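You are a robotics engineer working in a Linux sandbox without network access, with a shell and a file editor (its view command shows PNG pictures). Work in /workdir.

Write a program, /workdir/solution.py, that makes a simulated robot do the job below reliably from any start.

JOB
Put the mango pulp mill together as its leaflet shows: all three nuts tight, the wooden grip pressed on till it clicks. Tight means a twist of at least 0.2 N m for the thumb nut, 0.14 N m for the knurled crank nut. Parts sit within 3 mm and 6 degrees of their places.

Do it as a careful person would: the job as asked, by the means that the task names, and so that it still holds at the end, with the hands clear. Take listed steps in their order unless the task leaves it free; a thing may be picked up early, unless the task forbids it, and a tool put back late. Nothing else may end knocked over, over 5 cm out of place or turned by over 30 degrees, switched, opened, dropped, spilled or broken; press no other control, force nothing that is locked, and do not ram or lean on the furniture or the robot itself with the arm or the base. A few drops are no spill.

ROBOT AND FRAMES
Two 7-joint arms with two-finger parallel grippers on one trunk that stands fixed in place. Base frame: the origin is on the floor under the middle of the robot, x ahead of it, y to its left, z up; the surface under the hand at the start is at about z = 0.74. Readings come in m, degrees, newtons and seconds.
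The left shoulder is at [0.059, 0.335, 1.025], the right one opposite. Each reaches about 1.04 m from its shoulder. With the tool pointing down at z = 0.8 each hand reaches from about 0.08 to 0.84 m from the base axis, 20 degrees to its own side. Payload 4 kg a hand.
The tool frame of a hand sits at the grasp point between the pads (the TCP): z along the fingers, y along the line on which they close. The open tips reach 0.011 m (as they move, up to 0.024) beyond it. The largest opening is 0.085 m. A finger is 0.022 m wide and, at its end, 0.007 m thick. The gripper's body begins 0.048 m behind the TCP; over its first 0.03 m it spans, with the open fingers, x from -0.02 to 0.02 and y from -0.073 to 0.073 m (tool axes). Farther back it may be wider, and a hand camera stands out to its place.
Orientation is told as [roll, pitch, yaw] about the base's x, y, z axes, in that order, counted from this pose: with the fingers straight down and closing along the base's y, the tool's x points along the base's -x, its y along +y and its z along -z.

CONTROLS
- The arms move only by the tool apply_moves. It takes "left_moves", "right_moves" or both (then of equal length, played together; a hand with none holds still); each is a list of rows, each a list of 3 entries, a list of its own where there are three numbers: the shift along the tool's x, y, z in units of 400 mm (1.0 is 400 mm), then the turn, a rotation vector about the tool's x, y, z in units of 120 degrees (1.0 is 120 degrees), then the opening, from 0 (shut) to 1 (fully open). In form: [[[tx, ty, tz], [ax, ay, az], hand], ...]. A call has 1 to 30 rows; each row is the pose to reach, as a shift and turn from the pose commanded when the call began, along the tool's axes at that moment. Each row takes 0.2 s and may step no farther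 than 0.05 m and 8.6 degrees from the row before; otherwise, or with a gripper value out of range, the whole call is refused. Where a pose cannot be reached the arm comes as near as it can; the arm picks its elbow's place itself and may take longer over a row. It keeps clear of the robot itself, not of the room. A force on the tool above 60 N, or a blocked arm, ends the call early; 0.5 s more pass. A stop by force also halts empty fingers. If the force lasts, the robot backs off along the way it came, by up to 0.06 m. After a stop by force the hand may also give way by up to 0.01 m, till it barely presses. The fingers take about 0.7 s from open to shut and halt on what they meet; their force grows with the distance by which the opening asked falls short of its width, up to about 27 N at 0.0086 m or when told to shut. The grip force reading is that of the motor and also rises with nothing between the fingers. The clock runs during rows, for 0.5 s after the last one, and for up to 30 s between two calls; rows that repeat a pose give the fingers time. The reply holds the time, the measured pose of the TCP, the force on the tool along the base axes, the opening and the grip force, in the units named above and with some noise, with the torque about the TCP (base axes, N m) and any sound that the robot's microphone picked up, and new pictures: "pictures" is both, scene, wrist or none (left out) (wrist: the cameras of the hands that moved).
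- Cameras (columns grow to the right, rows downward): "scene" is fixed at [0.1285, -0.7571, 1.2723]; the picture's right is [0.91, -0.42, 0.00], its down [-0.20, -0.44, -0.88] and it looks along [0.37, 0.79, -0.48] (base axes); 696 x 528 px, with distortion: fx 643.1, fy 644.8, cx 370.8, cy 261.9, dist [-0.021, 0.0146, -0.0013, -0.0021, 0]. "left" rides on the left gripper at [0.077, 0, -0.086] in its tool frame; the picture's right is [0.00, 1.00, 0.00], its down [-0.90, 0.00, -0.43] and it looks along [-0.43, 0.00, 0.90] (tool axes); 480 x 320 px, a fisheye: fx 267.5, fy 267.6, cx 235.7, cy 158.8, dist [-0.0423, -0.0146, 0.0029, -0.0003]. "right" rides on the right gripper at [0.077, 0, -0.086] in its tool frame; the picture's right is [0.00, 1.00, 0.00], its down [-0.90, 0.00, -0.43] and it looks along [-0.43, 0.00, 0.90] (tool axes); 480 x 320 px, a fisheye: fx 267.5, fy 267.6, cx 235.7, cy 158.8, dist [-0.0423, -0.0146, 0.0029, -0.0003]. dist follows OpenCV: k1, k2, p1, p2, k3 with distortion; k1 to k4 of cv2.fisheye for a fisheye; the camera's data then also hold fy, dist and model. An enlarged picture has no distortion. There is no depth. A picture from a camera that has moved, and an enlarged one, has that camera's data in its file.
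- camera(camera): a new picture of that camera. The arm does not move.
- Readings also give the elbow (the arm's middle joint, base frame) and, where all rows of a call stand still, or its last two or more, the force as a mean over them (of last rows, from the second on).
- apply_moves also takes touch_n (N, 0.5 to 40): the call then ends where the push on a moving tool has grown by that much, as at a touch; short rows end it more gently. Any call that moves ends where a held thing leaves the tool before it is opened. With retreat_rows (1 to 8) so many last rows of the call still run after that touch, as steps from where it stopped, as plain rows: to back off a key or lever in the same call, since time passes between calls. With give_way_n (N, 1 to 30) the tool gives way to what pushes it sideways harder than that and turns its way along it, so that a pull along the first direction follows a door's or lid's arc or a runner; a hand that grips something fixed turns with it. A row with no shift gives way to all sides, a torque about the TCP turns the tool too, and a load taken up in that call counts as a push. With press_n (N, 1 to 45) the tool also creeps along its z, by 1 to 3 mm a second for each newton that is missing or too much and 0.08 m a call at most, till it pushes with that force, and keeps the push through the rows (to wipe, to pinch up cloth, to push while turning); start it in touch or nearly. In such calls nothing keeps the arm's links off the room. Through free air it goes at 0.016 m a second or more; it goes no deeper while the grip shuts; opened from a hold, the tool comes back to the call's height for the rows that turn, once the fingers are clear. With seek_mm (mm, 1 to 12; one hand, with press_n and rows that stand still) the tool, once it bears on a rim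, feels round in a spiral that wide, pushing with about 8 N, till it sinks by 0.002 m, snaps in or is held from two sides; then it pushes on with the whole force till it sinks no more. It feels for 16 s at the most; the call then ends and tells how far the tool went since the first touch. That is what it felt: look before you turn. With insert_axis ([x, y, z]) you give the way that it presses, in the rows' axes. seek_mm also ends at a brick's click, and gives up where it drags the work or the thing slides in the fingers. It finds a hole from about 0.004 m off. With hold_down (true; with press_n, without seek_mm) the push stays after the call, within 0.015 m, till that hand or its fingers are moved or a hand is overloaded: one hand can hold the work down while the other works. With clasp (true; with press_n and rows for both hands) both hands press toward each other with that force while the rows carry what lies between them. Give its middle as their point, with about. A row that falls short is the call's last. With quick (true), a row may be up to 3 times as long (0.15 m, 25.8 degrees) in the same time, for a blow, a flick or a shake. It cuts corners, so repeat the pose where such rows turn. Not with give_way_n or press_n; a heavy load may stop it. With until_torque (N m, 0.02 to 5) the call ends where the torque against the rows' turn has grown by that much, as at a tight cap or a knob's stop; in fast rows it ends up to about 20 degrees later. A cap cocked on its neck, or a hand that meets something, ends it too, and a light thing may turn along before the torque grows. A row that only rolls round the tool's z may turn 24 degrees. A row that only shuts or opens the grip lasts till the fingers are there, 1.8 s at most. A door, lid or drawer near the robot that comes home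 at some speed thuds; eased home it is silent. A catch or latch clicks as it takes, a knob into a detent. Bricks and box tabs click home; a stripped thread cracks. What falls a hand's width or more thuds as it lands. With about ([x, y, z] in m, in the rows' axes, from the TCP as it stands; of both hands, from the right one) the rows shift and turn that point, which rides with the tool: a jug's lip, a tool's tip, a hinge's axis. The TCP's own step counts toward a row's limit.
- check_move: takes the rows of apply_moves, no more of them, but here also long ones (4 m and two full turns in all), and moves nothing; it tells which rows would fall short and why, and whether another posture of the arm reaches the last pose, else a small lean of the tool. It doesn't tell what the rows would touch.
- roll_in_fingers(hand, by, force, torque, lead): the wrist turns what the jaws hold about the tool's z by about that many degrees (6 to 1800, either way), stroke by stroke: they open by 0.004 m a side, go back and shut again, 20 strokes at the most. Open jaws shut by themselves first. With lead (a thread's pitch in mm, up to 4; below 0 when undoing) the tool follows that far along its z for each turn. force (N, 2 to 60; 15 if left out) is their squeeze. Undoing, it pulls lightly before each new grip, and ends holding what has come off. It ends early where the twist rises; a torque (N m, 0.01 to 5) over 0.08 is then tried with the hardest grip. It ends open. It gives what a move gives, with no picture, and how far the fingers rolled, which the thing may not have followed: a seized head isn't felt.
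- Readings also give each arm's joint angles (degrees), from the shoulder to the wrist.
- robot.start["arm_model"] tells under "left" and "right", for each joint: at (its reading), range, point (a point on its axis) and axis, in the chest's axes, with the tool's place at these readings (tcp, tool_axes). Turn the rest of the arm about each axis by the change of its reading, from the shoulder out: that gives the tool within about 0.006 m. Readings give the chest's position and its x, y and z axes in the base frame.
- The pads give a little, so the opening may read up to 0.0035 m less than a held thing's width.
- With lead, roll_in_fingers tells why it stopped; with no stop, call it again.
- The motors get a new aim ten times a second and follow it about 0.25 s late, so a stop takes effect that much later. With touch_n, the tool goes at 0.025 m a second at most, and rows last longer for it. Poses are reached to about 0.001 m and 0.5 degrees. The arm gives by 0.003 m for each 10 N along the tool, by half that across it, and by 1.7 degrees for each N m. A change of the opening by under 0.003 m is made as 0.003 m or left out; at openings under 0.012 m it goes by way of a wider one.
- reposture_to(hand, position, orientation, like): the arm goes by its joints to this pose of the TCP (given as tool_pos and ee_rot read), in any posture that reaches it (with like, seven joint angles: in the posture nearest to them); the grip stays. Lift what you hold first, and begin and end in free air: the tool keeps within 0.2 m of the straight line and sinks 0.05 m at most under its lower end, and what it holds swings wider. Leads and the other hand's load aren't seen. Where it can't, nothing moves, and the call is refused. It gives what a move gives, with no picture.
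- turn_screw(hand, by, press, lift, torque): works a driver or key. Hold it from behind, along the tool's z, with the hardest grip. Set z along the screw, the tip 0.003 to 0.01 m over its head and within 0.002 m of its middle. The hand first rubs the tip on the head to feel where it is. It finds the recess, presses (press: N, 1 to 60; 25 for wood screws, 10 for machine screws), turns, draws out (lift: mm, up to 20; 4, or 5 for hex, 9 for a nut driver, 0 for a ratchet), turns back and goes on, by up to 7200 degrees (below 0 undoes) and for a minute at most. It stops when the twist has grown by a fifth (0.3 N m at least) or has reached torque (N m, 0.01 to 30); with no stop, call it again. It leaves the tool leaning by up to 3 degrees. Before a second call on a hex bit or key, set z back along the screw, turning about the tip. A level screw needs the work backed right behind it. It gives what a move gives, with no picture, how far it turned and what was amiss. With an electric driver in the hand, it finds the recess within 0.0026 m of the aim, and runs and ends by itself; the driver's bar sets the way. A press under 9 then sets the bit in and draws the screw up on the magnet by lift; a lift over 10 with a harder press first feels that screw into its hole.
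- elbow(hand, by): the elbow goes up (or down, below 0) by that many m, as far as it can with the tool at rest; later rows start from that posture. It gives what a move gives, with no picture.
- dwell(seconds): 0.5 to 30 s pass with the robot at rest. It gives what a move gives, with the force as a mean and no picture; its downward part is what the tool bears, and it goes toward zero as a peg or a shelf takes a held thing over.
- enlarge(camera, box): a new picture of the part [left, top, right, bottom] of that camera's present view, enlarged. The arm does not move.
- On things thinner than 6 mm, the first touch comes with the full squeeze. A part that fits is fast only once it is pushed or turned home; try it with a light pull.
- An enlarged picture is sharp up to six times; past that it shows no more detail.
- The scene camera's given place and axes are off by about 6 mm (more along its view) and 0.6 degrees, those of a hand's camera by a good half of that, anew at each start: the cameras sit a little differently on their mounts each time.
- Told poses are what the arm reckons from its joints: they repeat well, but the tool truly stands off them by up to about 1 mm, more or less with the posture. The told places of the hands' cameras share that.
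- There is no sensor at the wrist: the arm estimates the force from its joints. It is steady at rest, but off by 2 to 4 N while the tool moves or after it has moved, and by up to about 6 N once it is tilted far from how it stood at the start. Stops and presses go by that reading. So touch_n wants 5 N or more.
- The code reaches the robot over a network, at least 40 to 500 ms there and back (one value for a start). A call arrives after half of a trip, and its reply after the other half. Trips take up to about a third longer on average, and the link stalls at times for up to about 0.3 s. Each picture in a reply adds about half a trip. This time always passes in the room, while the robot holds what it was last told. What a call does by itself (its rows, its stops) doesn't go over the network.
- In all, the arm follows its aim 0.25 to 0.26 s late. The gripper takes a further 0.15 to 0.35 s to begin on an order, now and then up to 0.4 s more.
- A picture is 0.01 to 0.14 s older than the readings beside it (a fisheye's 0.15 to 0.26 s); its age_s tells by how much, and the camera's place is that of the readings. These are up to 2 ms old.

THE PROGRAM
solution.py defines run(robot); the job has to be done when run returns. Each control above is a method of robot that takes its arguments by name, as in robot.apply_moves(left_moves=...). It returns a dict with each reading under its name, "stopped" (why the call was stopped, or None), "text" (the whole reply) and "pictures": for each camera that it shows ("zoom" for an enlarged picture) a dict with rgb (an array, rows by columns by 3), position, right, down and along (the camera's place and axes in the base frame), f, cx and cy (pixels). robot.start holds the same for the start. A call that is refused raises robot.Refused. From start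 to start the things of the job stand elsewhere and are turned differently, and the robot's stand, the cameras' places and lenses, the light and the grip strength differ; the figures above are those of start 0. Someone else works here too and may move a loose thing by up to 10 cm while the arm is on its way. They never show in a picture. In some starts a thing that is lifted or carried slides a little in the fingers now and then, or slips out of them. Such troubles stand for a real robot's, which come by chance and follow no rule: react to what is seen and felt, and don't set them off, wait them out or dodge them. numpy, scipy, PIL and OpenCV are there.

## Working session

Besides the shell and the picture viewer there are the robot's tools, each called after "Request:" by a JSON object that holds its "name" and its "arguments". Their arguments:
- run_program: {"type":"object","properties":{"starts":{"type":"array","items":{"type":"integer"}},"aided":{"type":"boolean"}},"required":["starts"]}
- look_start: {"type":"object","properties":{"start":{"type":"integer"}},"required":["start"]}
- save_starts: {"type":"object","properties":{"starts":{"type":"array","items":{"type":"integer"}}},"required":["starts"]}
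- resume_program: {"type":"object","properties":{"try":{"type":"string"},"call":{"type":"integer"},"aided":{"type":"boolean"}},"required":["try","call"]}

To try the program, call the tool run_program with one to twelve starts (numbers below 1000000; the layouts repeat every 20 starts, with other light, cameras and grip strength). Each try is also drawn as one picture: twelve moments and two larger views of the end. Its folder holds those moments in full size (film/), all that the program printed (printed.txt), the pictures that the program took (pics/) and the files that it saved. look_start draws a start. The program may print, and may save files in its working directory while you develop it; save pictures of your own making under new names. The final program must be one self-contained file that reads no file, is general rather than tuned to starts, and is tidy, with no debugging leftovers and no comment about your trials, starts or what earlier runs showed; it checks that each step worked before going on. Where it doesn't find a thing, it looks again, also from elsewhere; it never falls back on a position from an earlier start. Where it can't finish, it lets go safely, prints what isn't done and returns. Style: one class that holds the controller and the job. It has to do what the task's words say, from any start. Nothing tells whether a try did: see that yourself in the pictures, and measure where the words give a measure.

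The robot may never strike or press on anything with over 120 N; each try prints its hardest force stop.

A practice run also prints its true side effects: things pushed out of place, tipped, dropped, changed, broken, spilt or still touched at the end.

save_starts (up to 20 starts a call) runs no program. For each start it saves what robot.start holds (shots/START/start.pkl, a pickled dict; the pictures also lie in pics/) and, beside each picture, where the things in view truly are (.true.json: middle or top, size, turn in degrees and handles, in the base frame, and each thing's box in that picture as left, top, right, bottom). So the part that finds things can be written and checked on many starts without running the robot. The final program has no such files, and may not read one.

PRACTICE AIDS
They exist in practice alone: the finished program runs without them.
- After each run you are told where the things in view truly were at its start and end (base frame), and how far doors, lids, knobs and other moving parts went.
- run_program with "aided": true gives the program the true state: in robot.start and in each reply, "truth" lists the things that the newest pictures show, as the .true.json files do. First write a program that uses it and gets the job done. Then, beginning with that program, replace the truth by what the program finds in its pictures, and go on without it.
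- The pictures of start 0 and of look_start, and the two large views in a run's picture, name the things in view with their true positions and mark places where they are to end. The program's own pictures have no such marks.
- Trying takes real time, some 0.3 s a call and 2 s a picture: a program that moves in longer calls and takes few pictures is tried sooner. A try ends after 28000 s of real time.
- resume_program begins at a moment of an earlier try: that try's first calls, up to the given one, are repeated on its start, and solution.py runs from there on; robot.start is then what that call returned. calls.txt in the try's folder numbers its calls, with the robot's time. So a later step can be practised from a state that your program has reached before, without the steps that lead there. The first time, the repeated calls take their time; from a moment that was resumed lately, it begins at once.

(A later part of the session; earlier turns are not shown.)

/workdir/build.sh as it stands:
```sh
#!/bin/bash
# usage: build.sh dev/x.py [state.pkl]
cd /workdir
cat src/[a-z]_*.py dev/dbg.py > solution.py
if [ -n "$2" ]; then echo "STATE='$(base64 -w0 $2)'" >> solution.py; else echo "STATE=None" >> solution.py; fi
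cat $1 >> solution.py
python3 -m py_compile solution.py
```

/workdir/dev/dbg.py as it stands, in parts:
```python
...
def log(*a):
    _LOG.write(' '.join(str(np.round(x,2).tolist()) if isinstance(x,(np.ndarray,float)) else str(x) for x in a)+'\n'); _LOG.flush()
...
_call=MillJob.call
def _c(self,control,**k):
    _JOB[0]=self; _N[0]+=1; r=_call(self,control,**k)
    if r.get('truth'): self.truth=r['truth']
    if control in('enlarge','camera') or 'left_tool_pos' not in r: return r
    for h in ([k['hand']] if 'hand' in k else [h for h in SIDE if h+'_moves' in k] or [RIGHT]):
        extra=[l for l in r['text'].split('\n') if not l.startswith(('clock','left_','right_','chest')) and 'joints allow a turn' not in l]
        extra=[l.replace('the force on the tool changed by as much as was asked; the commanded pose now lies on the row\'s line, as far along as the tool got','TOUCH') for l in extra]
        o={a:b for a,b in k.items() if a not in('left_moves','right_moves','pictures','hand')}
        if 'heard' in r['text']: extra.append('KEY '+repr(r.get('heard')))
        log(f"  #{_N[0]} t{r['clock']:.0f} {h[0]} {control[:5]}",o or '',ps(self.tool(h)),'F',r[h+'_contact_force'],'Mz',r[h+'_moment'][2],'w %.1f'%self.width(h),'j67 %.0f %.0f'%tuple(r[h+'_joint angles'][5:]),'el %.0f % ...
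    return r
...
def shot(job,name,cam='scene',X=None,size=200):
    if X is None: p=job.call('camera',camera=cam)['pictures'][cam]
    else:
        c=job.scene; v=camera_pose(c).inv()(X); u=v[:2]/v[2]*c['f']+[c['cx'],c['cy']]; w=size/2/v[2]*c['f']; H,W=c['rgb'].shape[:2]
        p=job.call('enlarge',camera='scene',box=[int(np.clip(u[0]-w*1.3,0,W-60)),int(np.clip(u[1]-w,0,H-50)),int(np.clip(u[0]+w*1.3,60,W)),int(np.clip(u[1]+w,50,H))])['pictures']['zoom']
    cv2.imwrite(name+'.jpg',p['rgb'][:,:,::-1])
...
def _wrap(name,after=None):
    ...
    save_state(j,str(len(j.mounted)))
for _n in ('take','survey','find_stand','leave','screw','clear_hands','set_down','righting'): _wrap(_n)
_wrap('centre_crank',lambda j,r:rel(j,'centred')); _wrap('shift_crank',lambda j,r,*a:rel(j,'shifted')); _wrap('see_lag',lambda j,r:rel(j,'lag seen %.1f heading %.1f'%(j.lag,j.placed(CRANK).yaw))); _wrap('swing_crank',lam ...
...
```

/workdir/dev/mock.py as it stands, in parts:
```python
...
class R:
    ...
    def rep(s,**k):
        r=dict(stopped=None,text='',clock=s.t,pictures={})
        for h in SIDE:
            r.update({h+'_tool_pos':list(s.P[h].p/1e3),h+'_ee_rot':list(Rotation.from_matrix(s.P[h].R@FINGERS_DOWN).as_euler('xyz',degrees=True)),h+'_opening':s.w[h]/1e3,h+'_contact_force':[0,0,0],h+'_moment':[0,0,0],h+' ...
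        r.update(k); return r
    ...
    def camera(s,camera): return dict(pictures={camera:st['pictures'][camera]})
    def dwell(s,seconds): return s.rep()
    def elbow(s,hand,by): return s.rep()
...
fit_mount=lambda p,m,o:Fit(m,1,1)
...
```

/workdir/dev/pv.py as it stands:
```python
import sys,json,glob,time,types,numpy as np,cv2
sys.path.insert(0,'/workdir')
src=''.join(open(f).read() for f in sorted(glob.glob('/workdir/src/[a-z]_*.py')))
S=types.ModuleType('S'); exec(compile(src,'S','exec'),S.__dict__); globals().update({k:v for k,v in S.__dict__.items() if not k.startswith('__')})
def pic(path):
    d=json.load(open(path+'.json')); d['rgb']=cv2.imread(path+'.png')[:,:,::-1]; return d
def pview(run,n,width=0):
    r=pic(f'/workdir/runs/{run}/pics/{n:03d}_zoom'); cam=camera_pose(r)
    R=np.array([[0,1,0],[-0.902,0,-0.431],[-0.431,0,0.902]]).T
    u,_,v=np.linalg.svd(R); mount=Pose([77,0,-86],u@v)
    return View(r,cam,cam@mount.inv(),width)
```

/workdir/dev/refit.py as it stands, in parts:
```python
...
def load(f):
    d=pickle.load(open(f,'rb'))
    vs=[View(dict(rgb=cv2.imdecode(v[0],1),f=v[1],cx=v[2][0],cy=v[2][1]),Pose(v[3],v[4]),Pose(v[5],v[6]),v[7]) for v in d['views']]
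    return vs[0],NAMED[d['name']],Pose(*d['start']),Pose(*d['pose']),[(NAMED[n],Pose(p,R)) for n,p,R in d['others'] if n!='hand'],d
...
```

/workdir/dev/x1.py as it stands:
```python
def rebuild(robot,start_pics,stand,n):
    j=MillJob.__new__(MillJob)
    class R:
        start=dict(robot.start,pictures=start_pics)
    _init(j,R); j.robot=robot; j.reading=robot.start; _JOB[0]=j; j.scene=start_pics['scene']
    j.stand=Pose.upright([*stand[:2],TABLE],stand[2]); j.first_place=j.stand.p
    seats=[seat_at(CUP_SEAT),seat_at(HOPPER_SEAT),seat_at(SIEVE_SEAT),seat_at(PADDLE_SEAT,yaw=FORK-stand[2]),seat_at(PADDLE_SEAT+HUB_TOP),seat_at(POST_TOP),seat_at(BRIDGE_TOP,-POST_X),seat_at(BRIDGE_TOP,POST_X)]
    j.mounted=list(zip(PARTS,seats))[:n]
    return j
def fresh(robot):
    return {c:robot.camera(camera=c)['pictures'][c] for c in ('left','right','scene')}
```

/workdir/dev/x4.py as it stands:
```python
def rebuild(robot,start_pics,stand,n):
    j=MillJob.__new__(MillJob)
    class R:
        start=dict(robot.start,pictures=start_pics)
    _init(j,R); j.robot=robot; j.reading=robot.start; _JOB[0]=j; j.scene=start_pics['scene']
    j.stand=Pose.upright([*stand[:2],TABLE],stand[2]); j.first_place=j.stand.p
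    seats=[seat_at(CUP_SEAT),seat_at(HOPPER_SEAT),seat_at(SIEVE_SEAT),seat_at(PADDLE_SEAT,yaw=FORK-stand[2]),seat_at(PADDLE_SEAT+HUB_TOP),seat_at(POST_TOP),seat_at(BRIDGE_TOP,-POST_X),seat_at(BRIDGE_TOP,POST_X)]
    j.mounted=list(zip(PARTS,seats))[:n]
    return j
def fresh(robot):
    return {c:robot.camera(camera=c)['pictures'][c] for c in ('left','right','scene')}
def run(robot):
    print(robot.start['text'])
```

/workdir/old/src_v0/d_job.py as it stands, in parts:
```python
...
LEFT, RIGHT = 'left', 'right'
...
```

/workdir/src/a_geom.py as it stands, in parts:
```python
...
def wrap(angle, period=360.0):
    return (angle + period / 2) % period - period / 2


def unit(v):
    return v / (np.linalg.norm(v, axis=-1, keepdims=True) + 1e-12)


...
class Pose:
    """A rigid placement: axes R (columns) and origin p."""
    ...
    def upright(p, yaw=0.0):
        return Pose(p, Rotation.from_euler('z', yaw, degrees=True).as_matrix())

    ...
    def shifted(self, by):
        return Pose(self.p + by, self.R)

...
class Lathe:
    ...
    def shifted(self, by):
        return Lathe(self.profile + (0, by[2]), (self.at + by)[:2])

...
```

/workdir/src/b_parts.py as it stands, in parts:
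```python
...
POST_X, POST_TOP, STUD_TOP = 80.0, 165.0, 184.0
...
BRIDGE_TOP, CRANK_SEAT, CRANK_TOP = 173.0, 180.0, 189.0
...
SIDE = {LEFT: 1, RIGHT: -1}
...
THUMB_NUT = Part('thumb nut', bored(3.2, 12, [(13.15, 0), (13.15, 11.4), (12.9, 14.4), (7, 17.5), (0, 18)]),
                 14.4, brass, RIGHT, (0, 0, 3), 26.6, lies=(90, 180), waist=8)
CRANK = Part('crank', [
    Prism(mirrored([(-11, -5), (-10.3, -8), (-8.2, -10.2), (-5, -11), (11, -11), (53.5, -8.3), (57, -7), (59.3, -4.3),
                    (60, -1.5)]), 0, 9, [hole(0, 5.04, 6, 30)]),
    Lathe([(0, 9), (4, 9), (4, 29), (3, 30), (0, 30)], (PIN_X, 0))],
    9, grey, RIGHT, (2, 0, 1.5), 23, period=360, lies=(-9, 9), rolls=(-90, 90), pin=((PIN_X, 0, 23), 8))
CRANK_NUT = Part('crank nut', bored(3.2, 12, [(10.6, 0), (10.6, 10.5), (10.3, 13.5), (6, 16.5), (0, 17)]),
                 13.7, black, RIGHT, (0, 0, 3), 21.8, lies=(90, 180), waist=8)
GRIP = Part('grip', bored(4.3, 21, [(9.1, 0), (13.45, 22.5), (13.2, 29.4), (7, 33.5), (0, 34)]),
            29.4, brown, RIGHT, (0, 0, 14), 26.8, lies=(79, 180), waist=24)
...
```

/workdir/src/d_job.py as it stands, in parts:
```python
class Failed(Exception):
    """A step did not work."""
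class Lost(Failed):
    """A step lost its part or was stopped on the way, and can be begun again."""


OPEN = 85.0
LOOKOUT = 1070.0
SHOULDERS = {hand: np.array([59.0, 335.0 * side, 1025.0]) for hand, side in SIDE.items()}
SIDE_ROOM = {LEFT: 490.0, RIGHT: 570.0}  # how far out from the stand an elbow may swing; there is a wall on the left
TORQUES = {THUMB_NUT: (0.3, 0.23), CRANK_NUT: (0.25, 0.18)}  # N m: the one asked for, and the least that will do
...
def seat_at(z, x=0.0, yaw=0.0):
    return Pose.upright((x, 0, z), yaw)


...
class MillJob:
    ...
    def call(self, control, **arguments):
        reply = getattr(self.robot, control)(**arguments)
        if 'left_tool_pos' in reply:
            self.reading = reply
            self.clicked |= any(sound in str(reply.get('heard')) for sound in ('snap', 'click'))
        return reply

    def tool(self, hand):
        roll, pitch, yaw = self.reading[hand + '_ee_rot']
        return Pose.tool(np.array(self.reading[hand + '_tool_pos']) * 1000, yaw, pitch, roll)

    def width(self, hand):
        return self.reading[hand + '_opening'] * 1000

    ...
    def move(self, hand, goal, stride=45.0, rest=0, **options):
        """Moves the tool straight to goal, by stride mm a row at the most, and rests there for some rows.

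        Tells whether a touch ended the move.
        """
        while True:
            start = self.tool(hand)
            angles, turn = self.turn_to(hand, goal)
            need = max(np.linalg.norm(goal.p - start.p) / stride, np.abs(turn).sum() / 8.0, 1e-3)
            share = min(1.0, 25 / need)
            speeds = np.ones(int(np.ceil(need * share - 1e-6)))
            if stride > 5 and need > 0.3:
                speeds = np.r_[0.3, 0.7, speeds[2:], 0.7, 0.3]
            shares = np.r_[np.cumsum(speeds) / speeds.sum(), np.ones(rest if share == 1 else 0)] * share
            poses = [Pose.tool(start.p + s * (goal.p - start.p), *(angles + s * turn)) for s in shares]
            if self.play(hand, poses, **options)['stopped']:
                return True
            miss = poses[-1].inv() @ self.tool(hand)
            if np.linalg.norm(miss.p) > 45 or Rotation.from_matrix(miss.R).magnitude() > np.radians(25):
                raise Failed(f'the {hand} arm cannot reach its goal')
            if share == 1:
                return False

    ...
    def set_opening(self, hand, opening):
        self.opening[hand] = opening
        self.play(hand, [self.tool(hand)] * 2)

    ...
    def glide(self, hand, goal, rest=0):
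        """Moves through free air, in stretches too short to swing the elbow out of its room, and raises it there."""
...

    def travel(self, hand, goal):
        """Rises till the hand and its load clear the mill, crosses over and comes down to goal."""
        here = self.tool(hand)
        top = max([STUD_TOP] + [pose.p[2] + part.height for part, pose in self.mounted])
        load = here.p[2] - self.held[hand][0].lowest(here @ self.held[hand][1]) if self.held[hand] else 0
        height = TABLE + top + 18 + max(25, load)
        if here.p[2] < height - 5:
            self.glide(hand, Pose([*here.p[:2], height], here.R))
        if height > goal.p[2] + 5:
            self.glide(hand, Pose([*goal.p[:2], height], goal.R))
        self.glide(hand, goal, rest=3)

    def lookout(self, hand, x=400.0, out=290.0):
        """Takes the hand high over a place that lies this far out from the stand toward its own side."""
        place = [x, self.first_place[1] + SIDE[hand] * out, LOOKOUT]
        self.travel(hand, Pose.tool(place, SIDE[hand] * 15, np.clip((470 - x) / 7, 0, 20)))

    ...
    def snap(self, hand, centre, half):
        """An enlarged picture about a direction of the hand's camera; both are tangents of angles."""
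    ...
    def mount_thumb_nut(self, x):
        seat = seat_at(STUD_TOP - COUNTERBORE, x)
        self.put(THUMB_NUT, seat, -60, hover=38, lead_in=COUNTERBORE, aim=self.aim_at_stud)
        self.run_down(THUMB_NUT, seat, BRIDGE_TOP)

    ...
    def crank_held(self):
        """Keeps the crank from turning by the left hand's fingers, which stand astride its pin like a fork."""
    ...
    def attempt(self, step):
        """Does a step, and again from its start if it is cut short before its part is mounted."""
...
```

```bash
cd /workdir; python3 - <<'E'
import pickle,numpy as np
for n in range(20):
    st=pickle.load(open(f'shots/{n}/start.pkl','rb'))
    print(n,st['left_joint angles'],st['right_joint angles'],st['arm_model']['right']['at'][0],st['arm_model']['right']['at'][6],st['arm_model']['right']['axis'][0],st['arm_model']['left']['point'][1], st['chest position'])
E
cat dev/x1.py > dev/x4.py; cat >> dev/x4.py <<'E'
def run(robot):
    print(robot.start['text'])
E
./build.sh dev/x4.py
```

```text
0 [-6.1, 28.2, -38.1, 79.9, 17.3, 77.8, 147.7] [-35.4, 20.0, -74.1, 88.6, 19.3, 85.9, 140.8] -35.35 140.8 [0.0, 0.0, 1.0] [0.0594, 0.3353, 0.0] [0.0, -0.0002, 1.025]
1 [-7.9, 26.5, -38.2, 79.8, 16.3, 79.3, 149.6] [-8.4, 31.4, -47.1, 76.3, 22.7, 81.8, 142.4] -8.36 142.38 [0.0, 0.0, 1.0] [0.0593, 0.3353, 0.0] [-0.0001, 0.0001, 1.0248]
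2 [-9.1, 32.8, -48.7, 78.6, 24.5, 79.4, 140.6] [-40.9, 18.0, -76.9, 87.3, 17.5, 88.5, 144.2] -40.91 144.24 [0.0, 0.0, 1.0] [0.0591, 0.3353, 0.0] [0.0001, 0.0, 1.0247]
3 [-4.7, 31.4, -41.3, 78.2, 20.6, 78.1, 143.3] [-28.7, 22.3, -71.1, 87.7, 21.1, 85.1, 137.2] -28.74 137.21 [0.0, 0.0, 1.0] [0.0596, 0.3354, 0.0] [0.0, 0.0001, 1.0248]
4 [37.4, 22.9, 5.7, 65.7, -2.2, 91.5, 147.8] [-44.9, 38.4, -87.0, 92.3, 38.4, 86.3, 135.9] -44.93 135.88 [0.0, 0.0, 1.0] [0.0633, 0.3343, 0.0] [-0.0001, -0.0, 1.0247]
5 [21.4, 23.8, -20.0, 68.5, 7.9, 89.0, 140.0] [-41.4, 34.3, -82.0, 86.7, 33.9, 88.2, 139.8] -41.39 139.82 [0.0, 0.0, 1.0] [0.062, 0.335, 0.0] [-0.0001, 0.0, 1.0248]
6 [-15.9, 23.3, -60.6, 84.0, 20.3, 84.5, 135.4] [-34.6, 33.0, -71.6, 89.4, 31.6, 80.7, 140.6] -34.58 140.6 [0.0, 0.0, 1.0] [0.0585, 0.3352, 0.0] [-0.0001, 0.0, 1.0249]
7 [7.0, 16.1, -25.7, 79.8, 6.9, 85.6, 147.7] [-25.3, 18.2, -61.7, 88.3, 16.2, 83.0, 142.8] -25.28 142.83 [0.0, 0.0, 1.0] [0.0607, 0.3353, 0.0] [-0.0, 0.0001, 1.0247]
8 [-21.5, 22.3, -46.2, 84.2, 16.1, 80.4, 154.8] [-12.3, 16.5, -48.0, 81.0, 12.1, 87.8, 145.1] -12.35 145.14 [0.0, 0.0, 1.0] [0.058, 0.335, 0.0] [-0.0001, 0.0001, 1.0249]
9 [4.6, 12.0, -22.3, 83.1, 4.5, 85.8, 153.2] [-11.7, 17.4, -46.2, 88.8, 12.7, 79.2, 144.4] -11.73 144.36 [0.0, 0.0, 1.0] [0.0604, 0.3354, 0.0] [-0.0001, -0.0001, 1.0248]
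10 [20.5, 35.8, -20.6, 49.0, 11.9, 96.7, 144.1] [-48.2, 29.2, -83.2, 83.5, 28.9, 92.3, 147.2] -48.16 147.19 [0.0, 0.0, 1.0] [0.0619, 0.335, 0.0] [-0.0001, -0.0002, 1.0248]
11 [-14.0, 29.0, -46.8, 83.6, 21.3, 76.6, 145.8] [-42.5, 36.4, -84.2, 89.3, 36.3, 87.1, 137.6] -42.48 137.56 [0.0, 0.0, 1.0] [0.0587, 0.3352, 0.0] [0.0001, 0.0, 1.0248]
12 [7.0, 34.7, -33.0, 71.7, 18.4, 78.7, 141.2] [-40.3, 31.5, -79.0, 83.7, 30.9, 89.6, 142.9] -40.29 142.87 [0.0, 0.0, 1.0] [0.0607, 0.3353, 0.0] [-0.0001, 0.0001, 1.0248]
13 [7.9, 30.0, -49.6, 64.0, 22.4, 95.0, 128.6] [38.3, 13.1, 61.7, 87.9, -11.5, 85.9, -156.3] 38.31 -156.35 [0.0, 0.0, 1.0] [0.0607, 0.3353, 0.0] [0.0001, -0.0001, 1.0247]
14 [13.2, 20.6, -25.9, 71.9, 8.9, 89.4, 142.2] [-36.4, 19.4, -74.9, 86.8, 18.7, 88.0, 141.7] -36.41 141.75 [0.0, 0.0, 1.0] [0.0612, 0.3352, 0.0] [-0.0002, 0.0, 1.025]
15 [25.0, 23.8, -15.1, 65.1, 6.0, 91.8, 141.2] [-37.1, 34.7, -80.9, 82.7, 34.2, 90.8, 138.7] -37.07 138.65 [0.0, 0.0, 1.0] [0.0623, 0.3349, 0.0] [0.0, -0.0, 1.0248]
16 [-3.7, 19.8, -43.7, 79.4, 13.6, 86.0, 140.9] [30.4, 26.1, 54.3, 86.6, -21.4, 78.3, -154.5] 30.44 -154.54 [0.0, 0.0, 1.0] [0.0597, 0.3354, 0.0] [0.0, 0.0001, 1.0247]
17 [20.9, 24.3, -18.6, 80.2, 7.7, 76.7, 140.3] [30.2, 27.0, 54.3, 89.9, -22.4, 74.6, -152.9] 30.18 -152.88 [0.0, 0.0, 1.0] [0.0619, 0.335, 0.0] [0.0, 0.0, 1.0247]
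18 [-3.4, 15.5, -36.5, 81.1, 9.1, 86.4, 147.3] [-24.5, 31.2, -64.0, 80.0, 27.8, 85.6, 141.9] -24.54 141.89 [0.0, 0.0, 1.0] [0.0597, 0.3354, 0.0] [0.0003, -0.0002, 1.0248]
19 [-3.8, 28.8, -35.7, 80.7, 16.9, 75.7, 147.4] [-21.4, 28.8, -57.7, 79.0, 24.1, 85.1, 145.0] -21.43 145.03 [0.0, 0.0, 1.0] [0.0596, 0.3354, 0.0] [-0.0001, -0.0, 1.0248]
```

Request:
{"name": "resume_program", "arguments": {"try": "036_start87", "call": 314}}

```text
start 87: the program ran to its end; ended at 1045 s after 0 calls; force stops 0; side effects: pm lock is still touched; picture: runs/038_start87/film.png
truly, at the start (base frame, m): pulp mill stand middle [0.716, -0.039, 0.832], turned -78.0 degrees; pulp cup middle [0.546, 0.183, 0.773], turned -93.0 degrees; mill hopper middle [0.708, 0.298, 0.779], turned -93.0 degrees; sieve disc middle [0.564, 0.307, 0.752], turned -93.0 degrees; mill paddle middle [0.676, 0.168, 0.787], turned -93.0 degrees; shaft sleeve middle [0.643, -0.229, 0.755], turned -90.0 degrees; mill bridge middle [0.718, -0.314, 0.772], turned -90.0 degrees; mill crank middle [0.643, -0.328, 0.759], turned -90.0 degrees; thumb nut middle [0.523, -0.234, 0.753], turned -90.0 degrees; thumb nut middle [0.523, -0.304, 0.753], turned -90.0 degrees; knurled crank nut middle [0.523, -0.384, 0.752], turned -90.0 degrees; crank grip middle [0.583, -0.399, 0.761], turned -90.0 degrees; mill crank tray middle [0.618, -0.314, 0.754], turned -90.0 degrees; mill bowl tray middle [0.635, 0.247, 0.747], turned -93.0 degrees
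truly, at the end (base frame, m): pulp mill stand middle [0.591, -0.041, 0.832], turned -77.0 degrees; pulp cup middle [0.592, -0.041, 0.783], turned -70.0 degrees; mill hopper middle [0.592, -0.042, 0.854], turned -69.0 degrees; sieve disc middle [0.592, -0.041, 0.858], turned -66.0 degrees; mill paddle middle [0.583, -0.045, 0.896], turned -155.0 degrees; shaft sleeve middle [0.591, -0.041, 0.892], turned -107.0 degrees; mill bridge middle [0.592, -0.041, 0.909], turned -77.0 degrees; mill crank middle [0.594, -0.015, 0.933], turned 85.0 degrees; thumb nut middle [0.609, -0.119, 0.922], turned -124.0 degrees; thumb nut middle [0.573, 0.037, 0.922], turned -123.0 degrees; knurled crank nut middle [0.591, -0.041, 0.943], turned -118.0 degrees; crank grip middle [0.583, -0.399, 0.761], turned -90.0 degrees; mill crank tray middle [0.618, -0.314, 0.754], turned -90.0 degrees; mill bowl tray middle [0.635, 0.247, 0.747], turned -94.0 degrees; pulp mill leaflet middle [0.95, 0.019, 0.873], turned -97.0 degrees
clock: 1044.9
left_tool_pos: [0.4, 0.279, 1.0704]
left_ee_rot: [-0.2, 10.0, 15.2]
left_contact_force: [1.3, 0.1, 0.1]
left_mean force: [1.3, 0.06, 0.39]
left_moment: [-0.29, -0.06, 0.15]
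left_opening: 0.0284
left_grip_force: 0.1
left_joint angles: [52.7, 17.6, 64.3, 91.2, 163.5, -91.3, -2.2]
left_elbow: [0.1469, 0.2299, 1.4243]
right_tool_pos: [0.5916, -0.0403, 0.9624]
right_ee_rot: [0.0, 0.3, -59.9]
right_contact_force: [-0.3, 0.3, 0.7]
right_mean force: [-0.27, 0.4, 0.72]
right_moment: [-0.09, -0.14, -0.06]
right_opening: 0.0216
right_grip_force: 38.4
right_joint angles: [18.5, 46.9, -24.1, 54.3, 17.2, 81.9, 82.1]
right_elbow: [0.3511, -0.239, 1.3141]
left joints allow a turn about the tool's z of: [190.0, -210.0]
chest position: [-0.0, 0.0, 1.025]
chest axes: [[1.0, 0.0, 0.0], [0.0, 1.0, 0.0], [0.0, 0.0, 1.0]]
```

```bash
cd /workdir; cat > dev/kin.py <<'E'
exec(open('/workdir/dev/pv.py').read())
import pickle
st=pickle.load(open('/workdir/shots/0/start.pkl','rb'))
def fk(h,q):
    m=st['arm_model'][h]; T=Pose()
    for a,p,ax,x in zip(m['at'],m['point'],m['axis'],q):
        R=Rotation.from_rotvec(unit(np.array(ax))*(x-a),degrees=True).as_matrix(); p=np.array(p)*1e3
        T=T@Pose(p-R@p,R)
    return (T@Pose(np.array(m['tcp'])*1e3,np.array(m['tool_axes']).T)).shifted([0,0,1025])
LIM=np.array(st['arm_model']['left']['range'])
def ik(h,P,like):
    like=np.clip(like,LIM[:,0]+1,LIM[:,1]-1)
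    def r(q):
        F=fk(h,q); return np.r_[F.p-P.p,5*Rotation.from_matrix(F.R@P.R.T).as_rotvec(degrees=True),0.02*(q-like)]
    s=least_squares(r,like,bounds=(LIM[:,0],LIM[:,1])); return s.x,np.linalg.norm(s.fun[:6])
def path(h,a,b):
    X=np.array([fk(h,a+(b-a)*s).p for s in np.linspace(0,1,31)]); d=X[-1]-X[0]
    t=np.clip((X-X[0])@d/(d@d+1e-6),0,1); dev=np.linalg.norm(X-X[0]-t[:,None]*d,axis=1).max()
    return 'dev %.0f sink %.0f y %.0f..%.0f'%(dev,min(X[0,2],X[-1,2])-X[:,2].min(),X[:,1].min(),X[:,1].max())
def follow(h,q,P,n=8):
    F=fk(h,q)
    for s in np.linspace(0,1,n+1)[1:]:
        q,e=ik(h,Pose(F.p+s*(P.p-F.p),P.R),q)
    return q,e
if __name__=='__main__':
    cases=[('right',[175.4,-55.6,92.2,81.2,60.8,99.6,37.4],-80),('left',[52.7,17.6,64.3,91.2,163.5,-91.3,-2.2],-39),
           ('right',[-170,-30,-170,80,0,70,100],0),('left',[-170,-30,140,80,10,70,-100],0),('right',[-20,20,-50,85,-165,-80,-100],0),('right',[120,-25,90,110,20,80,120],-80),('left',[-10,20,-30,85,-120,-60,100],60)]
    for h,q,sy in cases:
        q=np.array(q,float); F=fk(h,q); print(h,np.round(F.p),round(F.yaw),round(180-F.tilt))
        for x,z,lean in ((570,1130,45),(590,1150,50)):
          y=sy+SIDE[h]*250
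          q1,e=follow(h,q,Pose([430,y,1120],F.R))
          P=Pose.tool([x,y,z],SIDE[h]*90,0,-SIDE[h]*lean)
          q2,e2=ik(h,P,q1); q3,e3=ik(h,P,np.array([-20,15,-30,100,0,25,75.]))
          print('  ',np.round(q1),round(e),'| leg1',np.round(q2),round(e2),path(h,q1,q2),'| leg2',np.round(q3),round(e3),path(h,q2,q3),'| direct',path(h,q1,q3))
E
python3 dev/kin.py
```

```text
right [489. -79. 984.] -66 8
   [132. -47.  63.  89.  51. 114.  56.] 0 | leg1 [124. -58.  53. 110.  88.  90.  24.] 0 dev 23 sink 16 y -338..-330 | leg2 [-25.  -0. -25. 108.  -1.  27.  92.] 0 dev 194 sink 0 y -375..-274 | direct dev 136 sink 0 y -338..-249
   [132. -47.  63.  89.  51. 114.  56.] 0 | leg1 [125. -59.  53. 110.  93.  90.  24.] 0 dev 28 sink 12 y -339..-330 | leg2 [-25.  -0. -25. 108.  -1.  22.  91.] 0 dev 202 sink 0 y -375..-264 | direct dev 145 sink 0 y -336..-240
left [ 400.  279. 1070.] 15 10
   [  53.   23.   62.   75.  158. -103.  -10.] 0 | leg1 [ 87.  44. 118. 107. 114. -59. -48.] 0 dev 73 sink 60 y 179..211 | leg2 [ -8.   3. -32. 105.  33.  34.  46.] 0 dev 167 sink 63 y 211..266 | direct dev 245 sink 10 y 34..211
   [  53.   23.   62.   75.  158. -103.  -10.] 0 | leg1 [ 87.  44. 117. 107. 110. -55. -46.] 0 dev 81 sink 55 y 172..211 | leg2 [ -7.   4. -30. 105.  40.  30.  40.] 0 dev 156 sink 79 y 211..259 | direct dev 219 sink 10 y 35..211
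right [ 564. -298.  975.] -79 5
   [-161.   -9. -172.   83.    4.   88.   90.] 0 | leg1 [-160.   -1. -171.  107.   16.   28.   69.] 0 dev 23 sink 15 y -262..-250 | leg2 [-16.   1. -31. 107.  23.  30.  59.] 0 dev 13 sink 0 y -252..-249 | direct dev 31 sink 1 y -269..-250
   [-161.   -9. -172.   83.    4.   88.   90.] 0 | leg1 [-160.   -1. -170.  107.   20.   24.   65.] 0 dev 31 sink 11 y -268..-250 | leg2 [-15.   2. -30. 106.  29.  26.  54.] 0 dev 15 sink 0 y -253..-249 | direct dev 37 sink 0 y -277..-250
left [ 439.  -22. 1019.] -127 11
   [-175.  -10.  175.   82.   -4.   89.  -62.] 44 | leg1 [-175.   -0.  175.  108.   16.   28.   68.] 0 dev 27 sink 18 y 220..256 | leg2 [-16.   1. -31. 107.  23.  30.  59.] 0 dev 1045 sink 1 y -194..855 | direct dev 848 sink 1 y -91..819
   [-175.  -10.  175.   82.   -4.   89.  -62.] 44 | leg1 [-175.   -0.  174.  108.   20.   24.   64.] 0 dev 36 sink 15 y 220..263 | leg2 [-15.   2. -30. 107.  29.  26.  54.] 0 dev 1084 sink 1 y -213..874 | direct dev 862 sink 1 y -97..836
right [ 463. -215. 1071.] -70 2
   [ -29.   12.  -51.   84. -171.  -86.  -91.] 0 | leg1 [ -30.    2.  -46.  106. -154.  -30. -123.] 0 dev 22 sink 14 y -261..-250 | leg2 [-16.   1. -31. 107.  23.  30.  59.] 0 dev 162 sink 0 y -263..-142 | direct dev 272 sink 0 y -385..-150
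   [ -29.   12.  -51.   84. -171.  -86.  -91.] 0 | leg1 [ -29.    2.  -45.  106. -148.  -26. -128.] 0 dev 30 sink 10 y -269..-250 | leg2 [-15.   2. -30. 106.  29.  26.  54.] 0 dev 141 sink 0 y -257..-149 | direct dev 256 sink 0 y -393..-154
right [ 332. -281. 1010.] -22 10
   [132. -31.  99.  78.  26. 105. 128.] 0 | leg1 [ 83. -12.  73. 111.  32.  31.  63.] 0 dev 9 sink 5 y -334..-330 | leg2 [-25.  -0. -25. 108.  -1.  27.  92.] 0 dev 35 sink 0 y -332..-328 | direct dev 109 sink 0 y -333..-289
   [132. -31.  99.  78.  26. 105. 128.] 0 | leg1 [ 81. -10.  73. 110.  31.  25.  63.] 0 dev 12 sink 3 y -334..-330 | leg2 [-25.  -0. -25. 108.  -1.  22.  91.] 0 dev 30 sink 0 y -331..-327 | direct dev 110 sink 0 y -332..-285
left [ 663.  398. 1154.] -140 49
   [  -2.   -5.  -40.  117. -129.  -66.   80.] 0 | leg1 [-97. -15. -82. 107. -40.  34. 124.] 0 dev 162 sink 0 y 251..310 | leg2 [-24.  -0. -27. 108.   5.  27.  83.] 0 dev 32 sink 0 y 310..316 | direct dev 192 sink 0 y 189..310
   [  -2.   -5.  -40.  117. -129.  -66.   80.] 0 | leg1 [-19.  -0. -22. 108.   7.  22.  82.] 0 dev 175 sink 0 y 198..310 | leg2 [-24.  -0. -27. 108.   7.  22.  82.] 0 dev 0 sink 0 y 310..310 | direct dev 175 sink 0 y 198..310
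```

```bash
cd /workdir; cat > dev/kin2.py <<'E'
__name__='x'
exec(open('/workdir/dev/kin.py').read())
from multiprocessing import Pool
def dev(h,a,b):
    X=np.array([fk(h,a+(b-a)*s).p for s in np.linspace(0,1,21)]); d=X[-1]-X[0]
    t=np.clip((X-X[0])@d/(d@d+1e-6),0,1)
    return np.linalg.norm(X-X[0]-t[:,None]*d,axis=1).max(),min(X[0,2],X[-1,2])-X[:,2].min()
def one(seed):
    rng=np.random.default_rng(seed); h=('left','right')[seed%2]; s=SIDE[h]
    pre=Pose.tool([430,s*300,1120],s*rng.uniform(15,260),rng.uniform(-12,12))
    sw=rng.uniform(-80,80); q,e=ik(h,pre,np.array([sw,15+abs(sw)*.4,sw,80,-sw*.4,90,wrap(180-s*pre.yaw)]))
    k=(0,4)[seed//2%2]; sg=-np.sign(q[k])
    q[k]+=sg*180; q[k+1]*=-1; q[k+2]=wrap(q[k+2]+180) if k else q[k+2]+sg*180
    if e>2 or np.abs(q).max()>175: return None
    P=Pose.tool([610,s*300,1180],s*90,0,-s*55); C=np.array([0,3,0,105,0,15,90.])
    M=C.copy(); M[k:k+3]=sg*170,-C[k+1],wrap(C[k+2]+sg*170)
    a,ea=ik(h,P,M); b,eb=ik(h,P,q); c,ec=ik(h,P,C)
    end,ee=ik(h,Pose.tool([450,s*300,1100],s*90),np.array([-20,20,-30,80,10,85,80.]))
    return [k,sw,*dev(h,q,a),*dev(h,a,c),*dev(h,q,b),*dev(h,b,c),*dev(h,q,c),*dev(h,c,end),max(ea,eb,ec,ee)],a,c,end
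import multiprocessing as mp
R=[r for r in map(one,range(60)) if r]
np.set_printoptions(linewidth=200,suppress=True)
print('k sw | A1 A2 | B1 B2 | direct | end | err')
for r in sorted(R,key=lambda r:r[0][:2]): print(np.round(r[0]).astype(int),np.round(r[1]).astype(int))
print(np.round(R[0][2]),np.round(R[0][3]))
E
time python3 dev/kin2.py
```

```text
k sw | A1 A2 | B1 B2 | direct | end | err
[  0 -73  87  41  14   7  69  25 111   0  74   0  38   6   0] [170   1 170 107   2  19  88]
[  0 -69  69  30  14   7  60  14  91   0  40   0  38   6   0] [170   1 170 107   2  19  88]
[  0 -65  74  32  14   7  67  20  93   0  53   0  38   6   0] [170   1 170 107   2  19  88]
[  0 -61  66  27  14   7  43   4  34   0  42   0  38   6   0] [170   1 170 107   2  19  88]
[  0 -60  65  25  14   7  66  23 105   0  35   0  38   6   0] [170   1 170 107   2  19  88]
[  0 -57  38  11  14   7  32   4  22  19  17   0  38   6   0] [170   1 170 107   2  19  88]
[  0 -50  58  25  14   7  42   8  21  18  42   0  38   6   0] [170   1 170 107   2  19  88]
[  0 -45  48  13  14   7  46   9  18  15   9   0  38   6   0] [170   1 170 107   2  19  88]
[  0 -29  39  12  14   7  34   8  16  12  30   0  38   6   0] [170   1 170 107   2  19  88]
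[  0 -27  45  15  14   7  41  11  16  12  31   0  38   6   0] [170   1 170 107   2  19  88]
[  0 -20  38  10  14   7  36   9  15  10  21   0  38   6   0] [170   1 170 107   2  19  88]
[  0 -17  35   8  14   7  34   8  15   9  21   0  38   6   0] [170   1 170 107   2  19  88]
[  0 -15  34   6  14   7  33   6  15   8  14   1  38   6   0] [170   1 170 107   2  19  88]
[ 0  9 43 15 11  4 43 15 11  4 29  5 38  6  0] [-169    0 -171  107    3   19   87]
[ 0 12 35  9 11  4 35  9 10  4 16  2 38  6  0] [-169    0 -171  107    3   19   87]
[ 0 17 41 12 11  4 40 12 10  3 28  3 38  6  0] [-169    0 -171  107    3   19   87]
[ 0 34 35  8 11  4 32  7  8  1 21  0 38  6  0] [-169    0 -171  107    3   19   87]
[ 0 42 41 12 11  4 36  8  8  0 29  0 38  6  0] [-169    0 -171  107    3   19   87]
[ 0 43 31  6 11  4 29  5  8  0 15  0 38  6  0] [-169    0 -171  107    3   19   87]
[ 0 50 33  8 11  4 30  5  8  0 16  0 38  6  0] [-169    0 -171  107    3   19   87]
[ 0 55 53 20 11  4 40 10  8  0 42  0 38  6  0] [-169    0 -171  107    3   19   87]
[ 0 63 58 24 11  4 38  6 30  0 43  0 38  6  0] [-169    0 -171  107    3   19   87]
[ 0 65 63 26 11  4 39  8 11  0 50  0 38  6  0] [-169    0 -171  107    3   19   87]
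[ 0 71 66 30 11  4 78  0 30 29 49  0 38  6  0] [-169    0 -171  107    3   19   87]
[  0  76  83  41  11   4 107   0  55  54  67   0  38   6   0] [-169    0 -171  107    3   19   87]
[  0  77 102  51  11   4  68  20   9   0  95   0  38   6   0] [-169    0 -171  107    3   19   87]
[  4 -77  90  49 104   0  88  19  49   0 232  10  38   6  44] [   2    0   -3  107 -166  -19 -107]
[  4 -69  76  38 104   0  64  18 150   1 224   3  38   6   0] [   2    0   -3  107 -166  -19 -106]
[  4 -67  67  34 104   0  34   7 102   0 210   3  38   6   0] [   2    0   -3  107 -166  -19 -106]
[  4 -66  70  34 104   0  33   4  99   0 222   0  38   6   0] [   2    0   -3  107 -166  -19 -106]
[  4 -65  64  31 104   0  34   7 102   0 212   1  38   6   0] [   2    0   -3  107 -166  -19 -106]
[  4 -61  46  18 104   0  50   4 104   0 201   0  38   6   0] [   2    0   -3  107 -166  -19 -107]
[  4 -61  66  33 104   0 104  13  49   0 223   5  38   6  44] [   2    0   -3  107 -166  -19 -107]
[  4 -59  52  22 104   0 104   7  49   0 209   0  38   6  44] [   2    0   -3  107 -166  -19 -107]
[  4 -58  56  25 104   0  48   5 102   0 215   1  38   6   0] [   2    0   -3  107 -166  -19 -107]
[  4 -45  34   8 104   0 107   1  49   0 215   0  38   6  44] [   2    0   -3  107 -166  -19 -107]
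[  4 -41  55  26 104   0  43  15 104   0 245   7  38   6   0] [   2    0   -3  107 -166  -19 -106]
[  4 -39  45  17 104   0 135  12  49   0 237   4  38   6  44] [   2    0   -3  107 -166  -19 -107]
[  4 -21  40  12 104   0  38  11 104   0 248   0  38   6   0] [   2    0   -3  107 -166  -19 -106]
[  4  28  19   3 125   0 618  82 697 137 228   0  38   6 145] [-96  -8 -91 105 154 -21 -69]
[  4  32  20   4 125   0 594  62 697 138 231   0  38   6 145] [-96  -8 -91 105 154 -21 -69]
[  4  53  31  13 125   0 582  34 697 138 210   0  38   6 145] [-96  -8 -91 105 154 -21 -69]
[  4  57  36  18 125   0 563  19 697 138 209   3  38   6 145] [-96  -8 -91 105 154 -21 -69]
[  4  70  59  35 125   0  37   5  82   0 192   5  38   6   0] [-96  -8 -91 105 154 -21 -69]
[  2.  -0.  -3. 107.  14.  19.  74.] [-20.  13. -31.  84.   7.  85.  79.]
real	0m9.156s
user	0m9.248s
sys	0m0.088s
```

```bash
cd /workdir; python3 - <<'E'
p='src/d_job.py'; s=open(p).read()
s=s.replace('''    """A step lost its part or was stopped on the way, and can be begun again."""

''','''    """A step lost its part or was stopped on the way, and can be begun again."""


class Stuck(Lost):
    """An arm fell short of its goal."""

''')
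assert s.count("raise Failed(f'the {hand} arm cannot reach its goal')")==2
s=s.replace("raise Failed(f'the {hand} arm cannot reach its goal')","raise Stuck(f'the {hand} arm cannot reach its goal')")
s=s.replace('''SIDE_ROOM = {''','''STRAIGHT = [0, 3, 0, 105, 0, 15, 90]     # joint angles with the shoulder and the wrist almost straight
USUAL = [-20, 20, -30, 80, 10, 85, 80]   # joint angles with the elbow up and out and the fingers down
SIDE_ROOM = {''')
s=s.replace('''    def travel(self, hand, goal):
''','''    def is_wound_up(self, hand):
        """Whether the shoulder or the wrist has flipped into its mirror posture, or a joint is near its end."""
        joints = self.reading[hand + '_joint angles']
        return any(abs(joints[k]) > (90 if joints[k + 1] < 0 else 165) for k in (0, 2, 4))

    def unwind(self, hand):
        """Takes the arm high up and back to its usual posture, by way of one in which flipping hardly moves the tool."""
        side = SIDE[hand]
        with suppress(Stuck):
            self.glide(hand, Pose([430, 300 * side, 1120], self.tool(hand).R))
        joints, mirrored = self.reading[hand + '_joint angles'], list(STRAIGHT)
        for k in (0, 4):
            if abs(joints[k]) > 90:
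                end = 170 if joints[k] > 0 else -170
                mirrored[k:k + 3] = end, -STRAIGHT[k + 1], wrap(STRAIGHT[k + 2] + end)
        for x, z, lean, like in ((0.61, 1.18, 55, mirrored), (0.61, 1.18, 55, STRAIGHT), (0.45, 1.1, 0, USUAL)):
            with suppress(self.robot.Refused):
                self.call('reposture_to', hand=hand, position=[x, 0.3 * side, z], orientation=[-lean * side, 0, 90 * side],
                          like=like)

    def cross(self, hand, goal, rest=0):
        """Glides to a goal that lies clear above the mill, and again after unwinding if the arm is wound up on the way."""
        with suppress(Stuck):
            self.glide(hand, goal, rest)
            if not self.is_wound_up(hand):
                return
        self.unwind(hand)
        self.glide(hand, goal, rest)

    def travel(self, hand, goal):
''')
s=s.replace('''            self.glide(hand, Pose([*goal.p[:2], height], goal.R))
        self.glide(hand, goal, rest=3)
''','''            self.cross(hand, Pose([*goal.p[:2], height], goal.R))
            self.glide(hand, goal, rest=3)
        else:
            self.cross(hand, goal, rest=3)
''')
open(p,'w').write(s)
p='dev/dbg.py'; s=open(p).read()
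s=s.replace("'j67 %.0f %.0f'%tuple(r[h+'_joint angles'][5:])","'j',[round(a) for a in r[h+'_joint angles']]")
s=s.replace("'set_down','righting'): _wrap(_n)","'set_down','righting','unwind'): _wrap(_n)")
s=s.replace("_JOB[0]=self; _N[0]+=1; r=_call(self,control,**k)","""_JOB[0]=self; _N[0]+=1
    try: r=_call(self,control,**k)
    except self.robot.Refused as e: log('!!! REFUSED',control,{a:b for a,b in k.items() if 'moves' not in a},e); raise""")
open(p,'w').write(s)
p='dev/mock.py'; s=open(p).read()
s=s.replace("    def dwell(s,seconds)","""    def reposture_to(s,hand,position,orientation,like):
        json.dumps([position,orientation,like]); s.P[hand]=Pose.tool(np.array(position)*1e3,*orientation[::-1]); s.y[hand]=orientation[2]; s.flip=0; return s.rep()
    def dwell(s,seconds)""").replace("h+'_joint angles':[0]*6+","h+'_joint angles':([175,-50,90,0,0,0] if getattr(s,'flip',1) and s.t>100 and h==RIGHT else [0]*6)+")
open(p,'w').write(s)
E
cat dev/x1.py > dev/x5.py; cat >> dev/x5.py <<'E'
def run(robot):
    j=rebuild(robot,fresh(robot),(428,-80,11),7); j.lettering=0
    j.opening[RIGHT]=OPEN; j.set_opening(RIGHT,OPEN)
    fit=fit_mount(j.snap(RIGHT,np.array([0,0.4]),0.6),j.mount[RIGHT],j.width(RIGHT)); log('mount',fit.support)
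    if fit.support>0.6: j.mount[RIGHT]=fit.pose
    j.rests=Pose.upright((474,-312,768),-87)
    j.loose=[(THUMB_NUT,Pose((279,-313,744))),(CRANK,Pose.upright((398.7,-306.5,744),-87)),(CRANK_NUT,Pose((284,-393,744))),(GRIP,Pose((344,-405,744)))]
    j.attempt(lambda:j.mount_thumb_nut(POST_X))
    j.attempt(j.mount_crank)
E
cat dev/x1.py > dev/x6.py; cat >> dev/x6.py <<'E'
def run(robot):
    j=rebuild(robot,fresh(robot),(591,-41,-77),8); j.lettering=0; j.first_place=np.array([716.,-39,740])
    j.opening[LEFT]=30; j.mounted.append((CRANK,seat_at(CRANK_SEAT,yaw=85+77)))
    j.lookout(LEFT,out=320)
    with j.crank_held(): shot(j,'fork')
E
./build.sh dev/empty.py; python3 dev/mock.py 13 | tail -3; grep -A12 UNWIND /tmp/mock/log.txt | cut -c1-220 | head -30; grep '!!!' /tmp/mock/log.txt | head -5; cat src/[a-z]_*.py | awk 'length>130'
```

```text
The mill is put together.
UNWIND right
  #140 t258 r apply  (430.0 -300.0 1120.0 | 0.0 10.3 -15.0) F [0, 0, 0] Mz 0 w 85.0 j [175, -50, 90, 0, 0, 0, 135] el 200 -400 1300 
  #141 t258 r repos {'position': [0.61, -0.3, 1.18], 'orientation': [55, 0, -90], 'like': [170, -3, 170.0, 105, 0, 15, 90]} (610.0 -300.0 1180.0 | 55.0 0.0 -90.0) F [0, 0, 0] Mz 0 w 85.0 j [0, 0, 0, 0, 0, 0, 60] el 200 -
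  #142 t258 r repos {'position': [0.61, -0.3, 1.18], 'orientation': [55, 0, -90], 'like': [0, 3, 0, 105, 0, 15, 90]} (610.0 -300.0 1180.0 | 55.0 0.0 -90.0) F [0, 0, 0] Mz 0 w 85.0 j [0, 0, 0, 0, 0, 0, 60] el 200 -400 130
  #143 t258 r repos {'position': [0.45, -0.3, 1.1], 'orientation': [0, 0, -90], 'like': [-20, 20, -30, 80, 10, 85, 80]} (450.0 -300.0 1100.0 | 0.0 0.0 -90.0) F [0, 0, 0] Mz 0 w 85.0 j [0, 0, 0, 0, 0, 0, 60] el 200 -400 1
  #144 t261 r apply  (424.0 -328.0 1085.0 | 0.0 5.1 -52.5) F [0, 0, 0] Mz 0 w 85.0 j [0, 0, 0, 0, 0, 0, 98] el 200 -400 1300 
  #145 t264 r apply  (398.0 -356.0 1070.0 | 0.0 10.3 -15.0) F [0, 0, 0] Mz 0 w 85.0 j [0, 0, 0, 0, 0, 0, 135] el 200 -400 1300 
  SPOT sleeve (395 -232 -87)
  FIT39 sleeve (395.0 -232.0 744.0 | 0.0 0.0 -87.0) d [0.0, 0.0, 0.0] sup 0.90 n 99
  FIT40 crank nut (395.0 -232.0 744.0 | 0.0 0.0 0.0) d [0.0, 0.0, 0.0] sup 0.90 n 99
  FIT41 grip (395.0 -232.0 744.0 | 0.0 0.0 0.0) d [0.0, 0.0, 0.0] sup 0.90 n 99
  FIT42 sleeve (395.0 -232.0 744.0 | 0.0 0.0 -87.0) d [0.0, 0.0, 0.0] sup 0.90 n 99
  SPOT bridge (474 -313 -87)
!!! J7 right 21.56
!!! J7 right 28.74
!!! J7 right 35.93
!!! J7 right 43.11
!!! J7 right 50.3
```

```bash
cd /workdir; grep -n -B8 -A3 -m1 '!!! J7' /tmp/mock/log.txt | cut -c1-200; grep -c '!!!' /tmp/mock/log.txt; grep '!!!' /tmp/mock/log.txt | tail -5; grep -n "GRASP (" /tmp/mock/log.txt | cut -c1-150
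```

```text
1-ATTEMPT
2-FIND_BEARINGS
3:!!! J7 right 21.56
4-!!! J7 right 28.74
5-!!! J7 right 35.93
6-!!! J7 right 43.11
31
!!! REACH right 265.15 (276.9 -242.3 775.4 | -0.0 -4.0 -160.0)
!!! REACH right 264.0 (276.6 -242.4 771.4 | -0.0 -4.0 -160.0)
!!! REACH right 264.0 (276.6 -242.4 771.4 | -0.0 -4.0 -160.0)
!!! REACH right 264.0 (276.6 -242.4 771.4 | -0.0 -4.0 -160.0)
!!! REACH right 267.0 (276.6 -242.4 784.2 | -0.0 -4.0 -160.0)
67:  GRASP (300.0 85.0 744.0 | 0.0 0.0 -91.0) tilt 0 (35, 0, 12) room 12.0
102:  GRASP (457.0 208.0 744.0 | 0.0 0.0 -91.0) tilt 0 (35, 0, 12) room 12.0
144:  GRASP (312.0 210.0 744.0 | 0.0 0.0 -91.0) tilt 0 (35, 0, 12) room 12.0
185:  GRASP (430.0 76.0 744.0 | 0.0 0.0 -99.0) tilt 0 (35, 0, 12) room 12.0
268:  GRASP (395.0 -232.0 744.0 | 0.0 0.0 -87.0) tilt 0 (-35, 0, 12) room 12.0
304:  GRASP (474.0 -313.0 768.0 | 0.0 0.0 -87.0) tilt 0 (np.float64(-87.0), 0, 12) room 12.0
337:  GRASP (275.0 -243.0 744.0 | 0.0 0.0 -87.0) tilt 0 (-160, -4, np.float64(10.002099687539854)) room 10.0
387:  GRASP (279.0 -313.0 744.0 | 0.0 0.0 -87.0) tilt 0 (-185, -8, 12) room 12.0
431:  GRASP (400.0 -331.0 744.0 | 0.0 0.0 -87.0) tilt 0 (np.float64(-87.0), 0, 12) room 12.0
467:  GRASP (283.0 -393.0 744.0 | 0.0 0.0 -87.0) tilt 0 (-35, 8, 12) room 12.0
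591:  GRASP (344.0 -405.0 744.0 | 0.0 0.0 -87.0) tilt 0 (-35, 0, 12) room 12.0
```

```bash
cd /workdir; ./build.sh dev/x5.py
```

```text
(no output)
```

Request:
{"name": "resume_program", "arguments": {"try": "036_start93", "call": 188}}

```text
start 93: the program ran to its end; ended at 940 s after 66 calls; force stops 0; side effects: none; picture: runs/039_start93/film.png
truly, at the start (base frame, m): pulp mill stand middle [0.428, -0.08, 0.832], turned -169.0 degrees; pulp cup middle [0.3, 0.085, 0.773], turned -91.0 degrees; mill hopper middle [0.457, 0.208, 0.779], turned -91.0 degrees; sieve disc middle [0.312, 0.21, 0.752], turned -91.0 degrees; mill paddle middle [0.43, 0.076, 0.787], turned -91.0 degrees; shaft sleeve middle [0.395, -0.232, 0.755], turned -87.0 degrees; mill bridge middle [0.474, -0.312, 0.772], turned -87.0 degrees; mill crank middle [0.4, -0.331, 0.759], turned -87.0 degrees; thumb nut middle [0.275, -0.243, 0.753], turned -87.0 degrees; thumb nut middle [0.279, -0.313, 0.753], turned -87.0 degrees; knurled crank nut middle [0.284, -0.393, 0.752], turned -87.0 degrees; crank grip middle [0.344, -0.405, 0.761], turned -87.0 degrees; mill bowl tray middle [0.386, 0.154, 0.747], turned -91.0 degrees; mill crank tray middle [0.375, -0.318, 0.754], turned -87.0 degrees; pulp mill leaflet middle [0.694, -0.003, 0.873], turned -87.0 degrees
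truly, at the end (base frame, m): pulp mill stand middle [0.428, -0.08, 0.832], turned -169.0 degrees; pulp cup middle [0.43, -0.081, 0.783], turned -70.0 degrees; mill hopper middle [0.428, -0.08, 0.854], turned -69.0 degrees; sieve disc middle [0.429, -0.081, 0.858], turned -69.0 degrees; mill paddle middle [0.436, -0.086, 0.896], turned -35.0 degrees; shaft sleeve middle [0.429, -0.081, 0.892], turned -101.0 degrees; mill bridge middle [0.428, -0.081, 0.909], turned -169.0 degrees; mill crank middle [0.431, -0.055, 0.933], turned 85.0 degrees; thumb nut middle [0.35, -0.096, 0.922], turned 8.0 degrees; thumb nut middle [0.507, -0.065, 0.922], turned 34.0 degrees; knurled crank nut middle [0.284, -0.393, 0.752], turned -87.0 degrees; crank grip middle [0.344, -0.405, 0.761], turned -87.0 degrees; pulp mill leaflet middle [0.694, -0.003, 0.873], turned -87.0 degrees; mill bowl tray middle [0.386, 0.154, 0.747], turned -91.0 degrees; mill crank tray middle [0.375, -0.318, 0.754], turned -87.0 degrees
```

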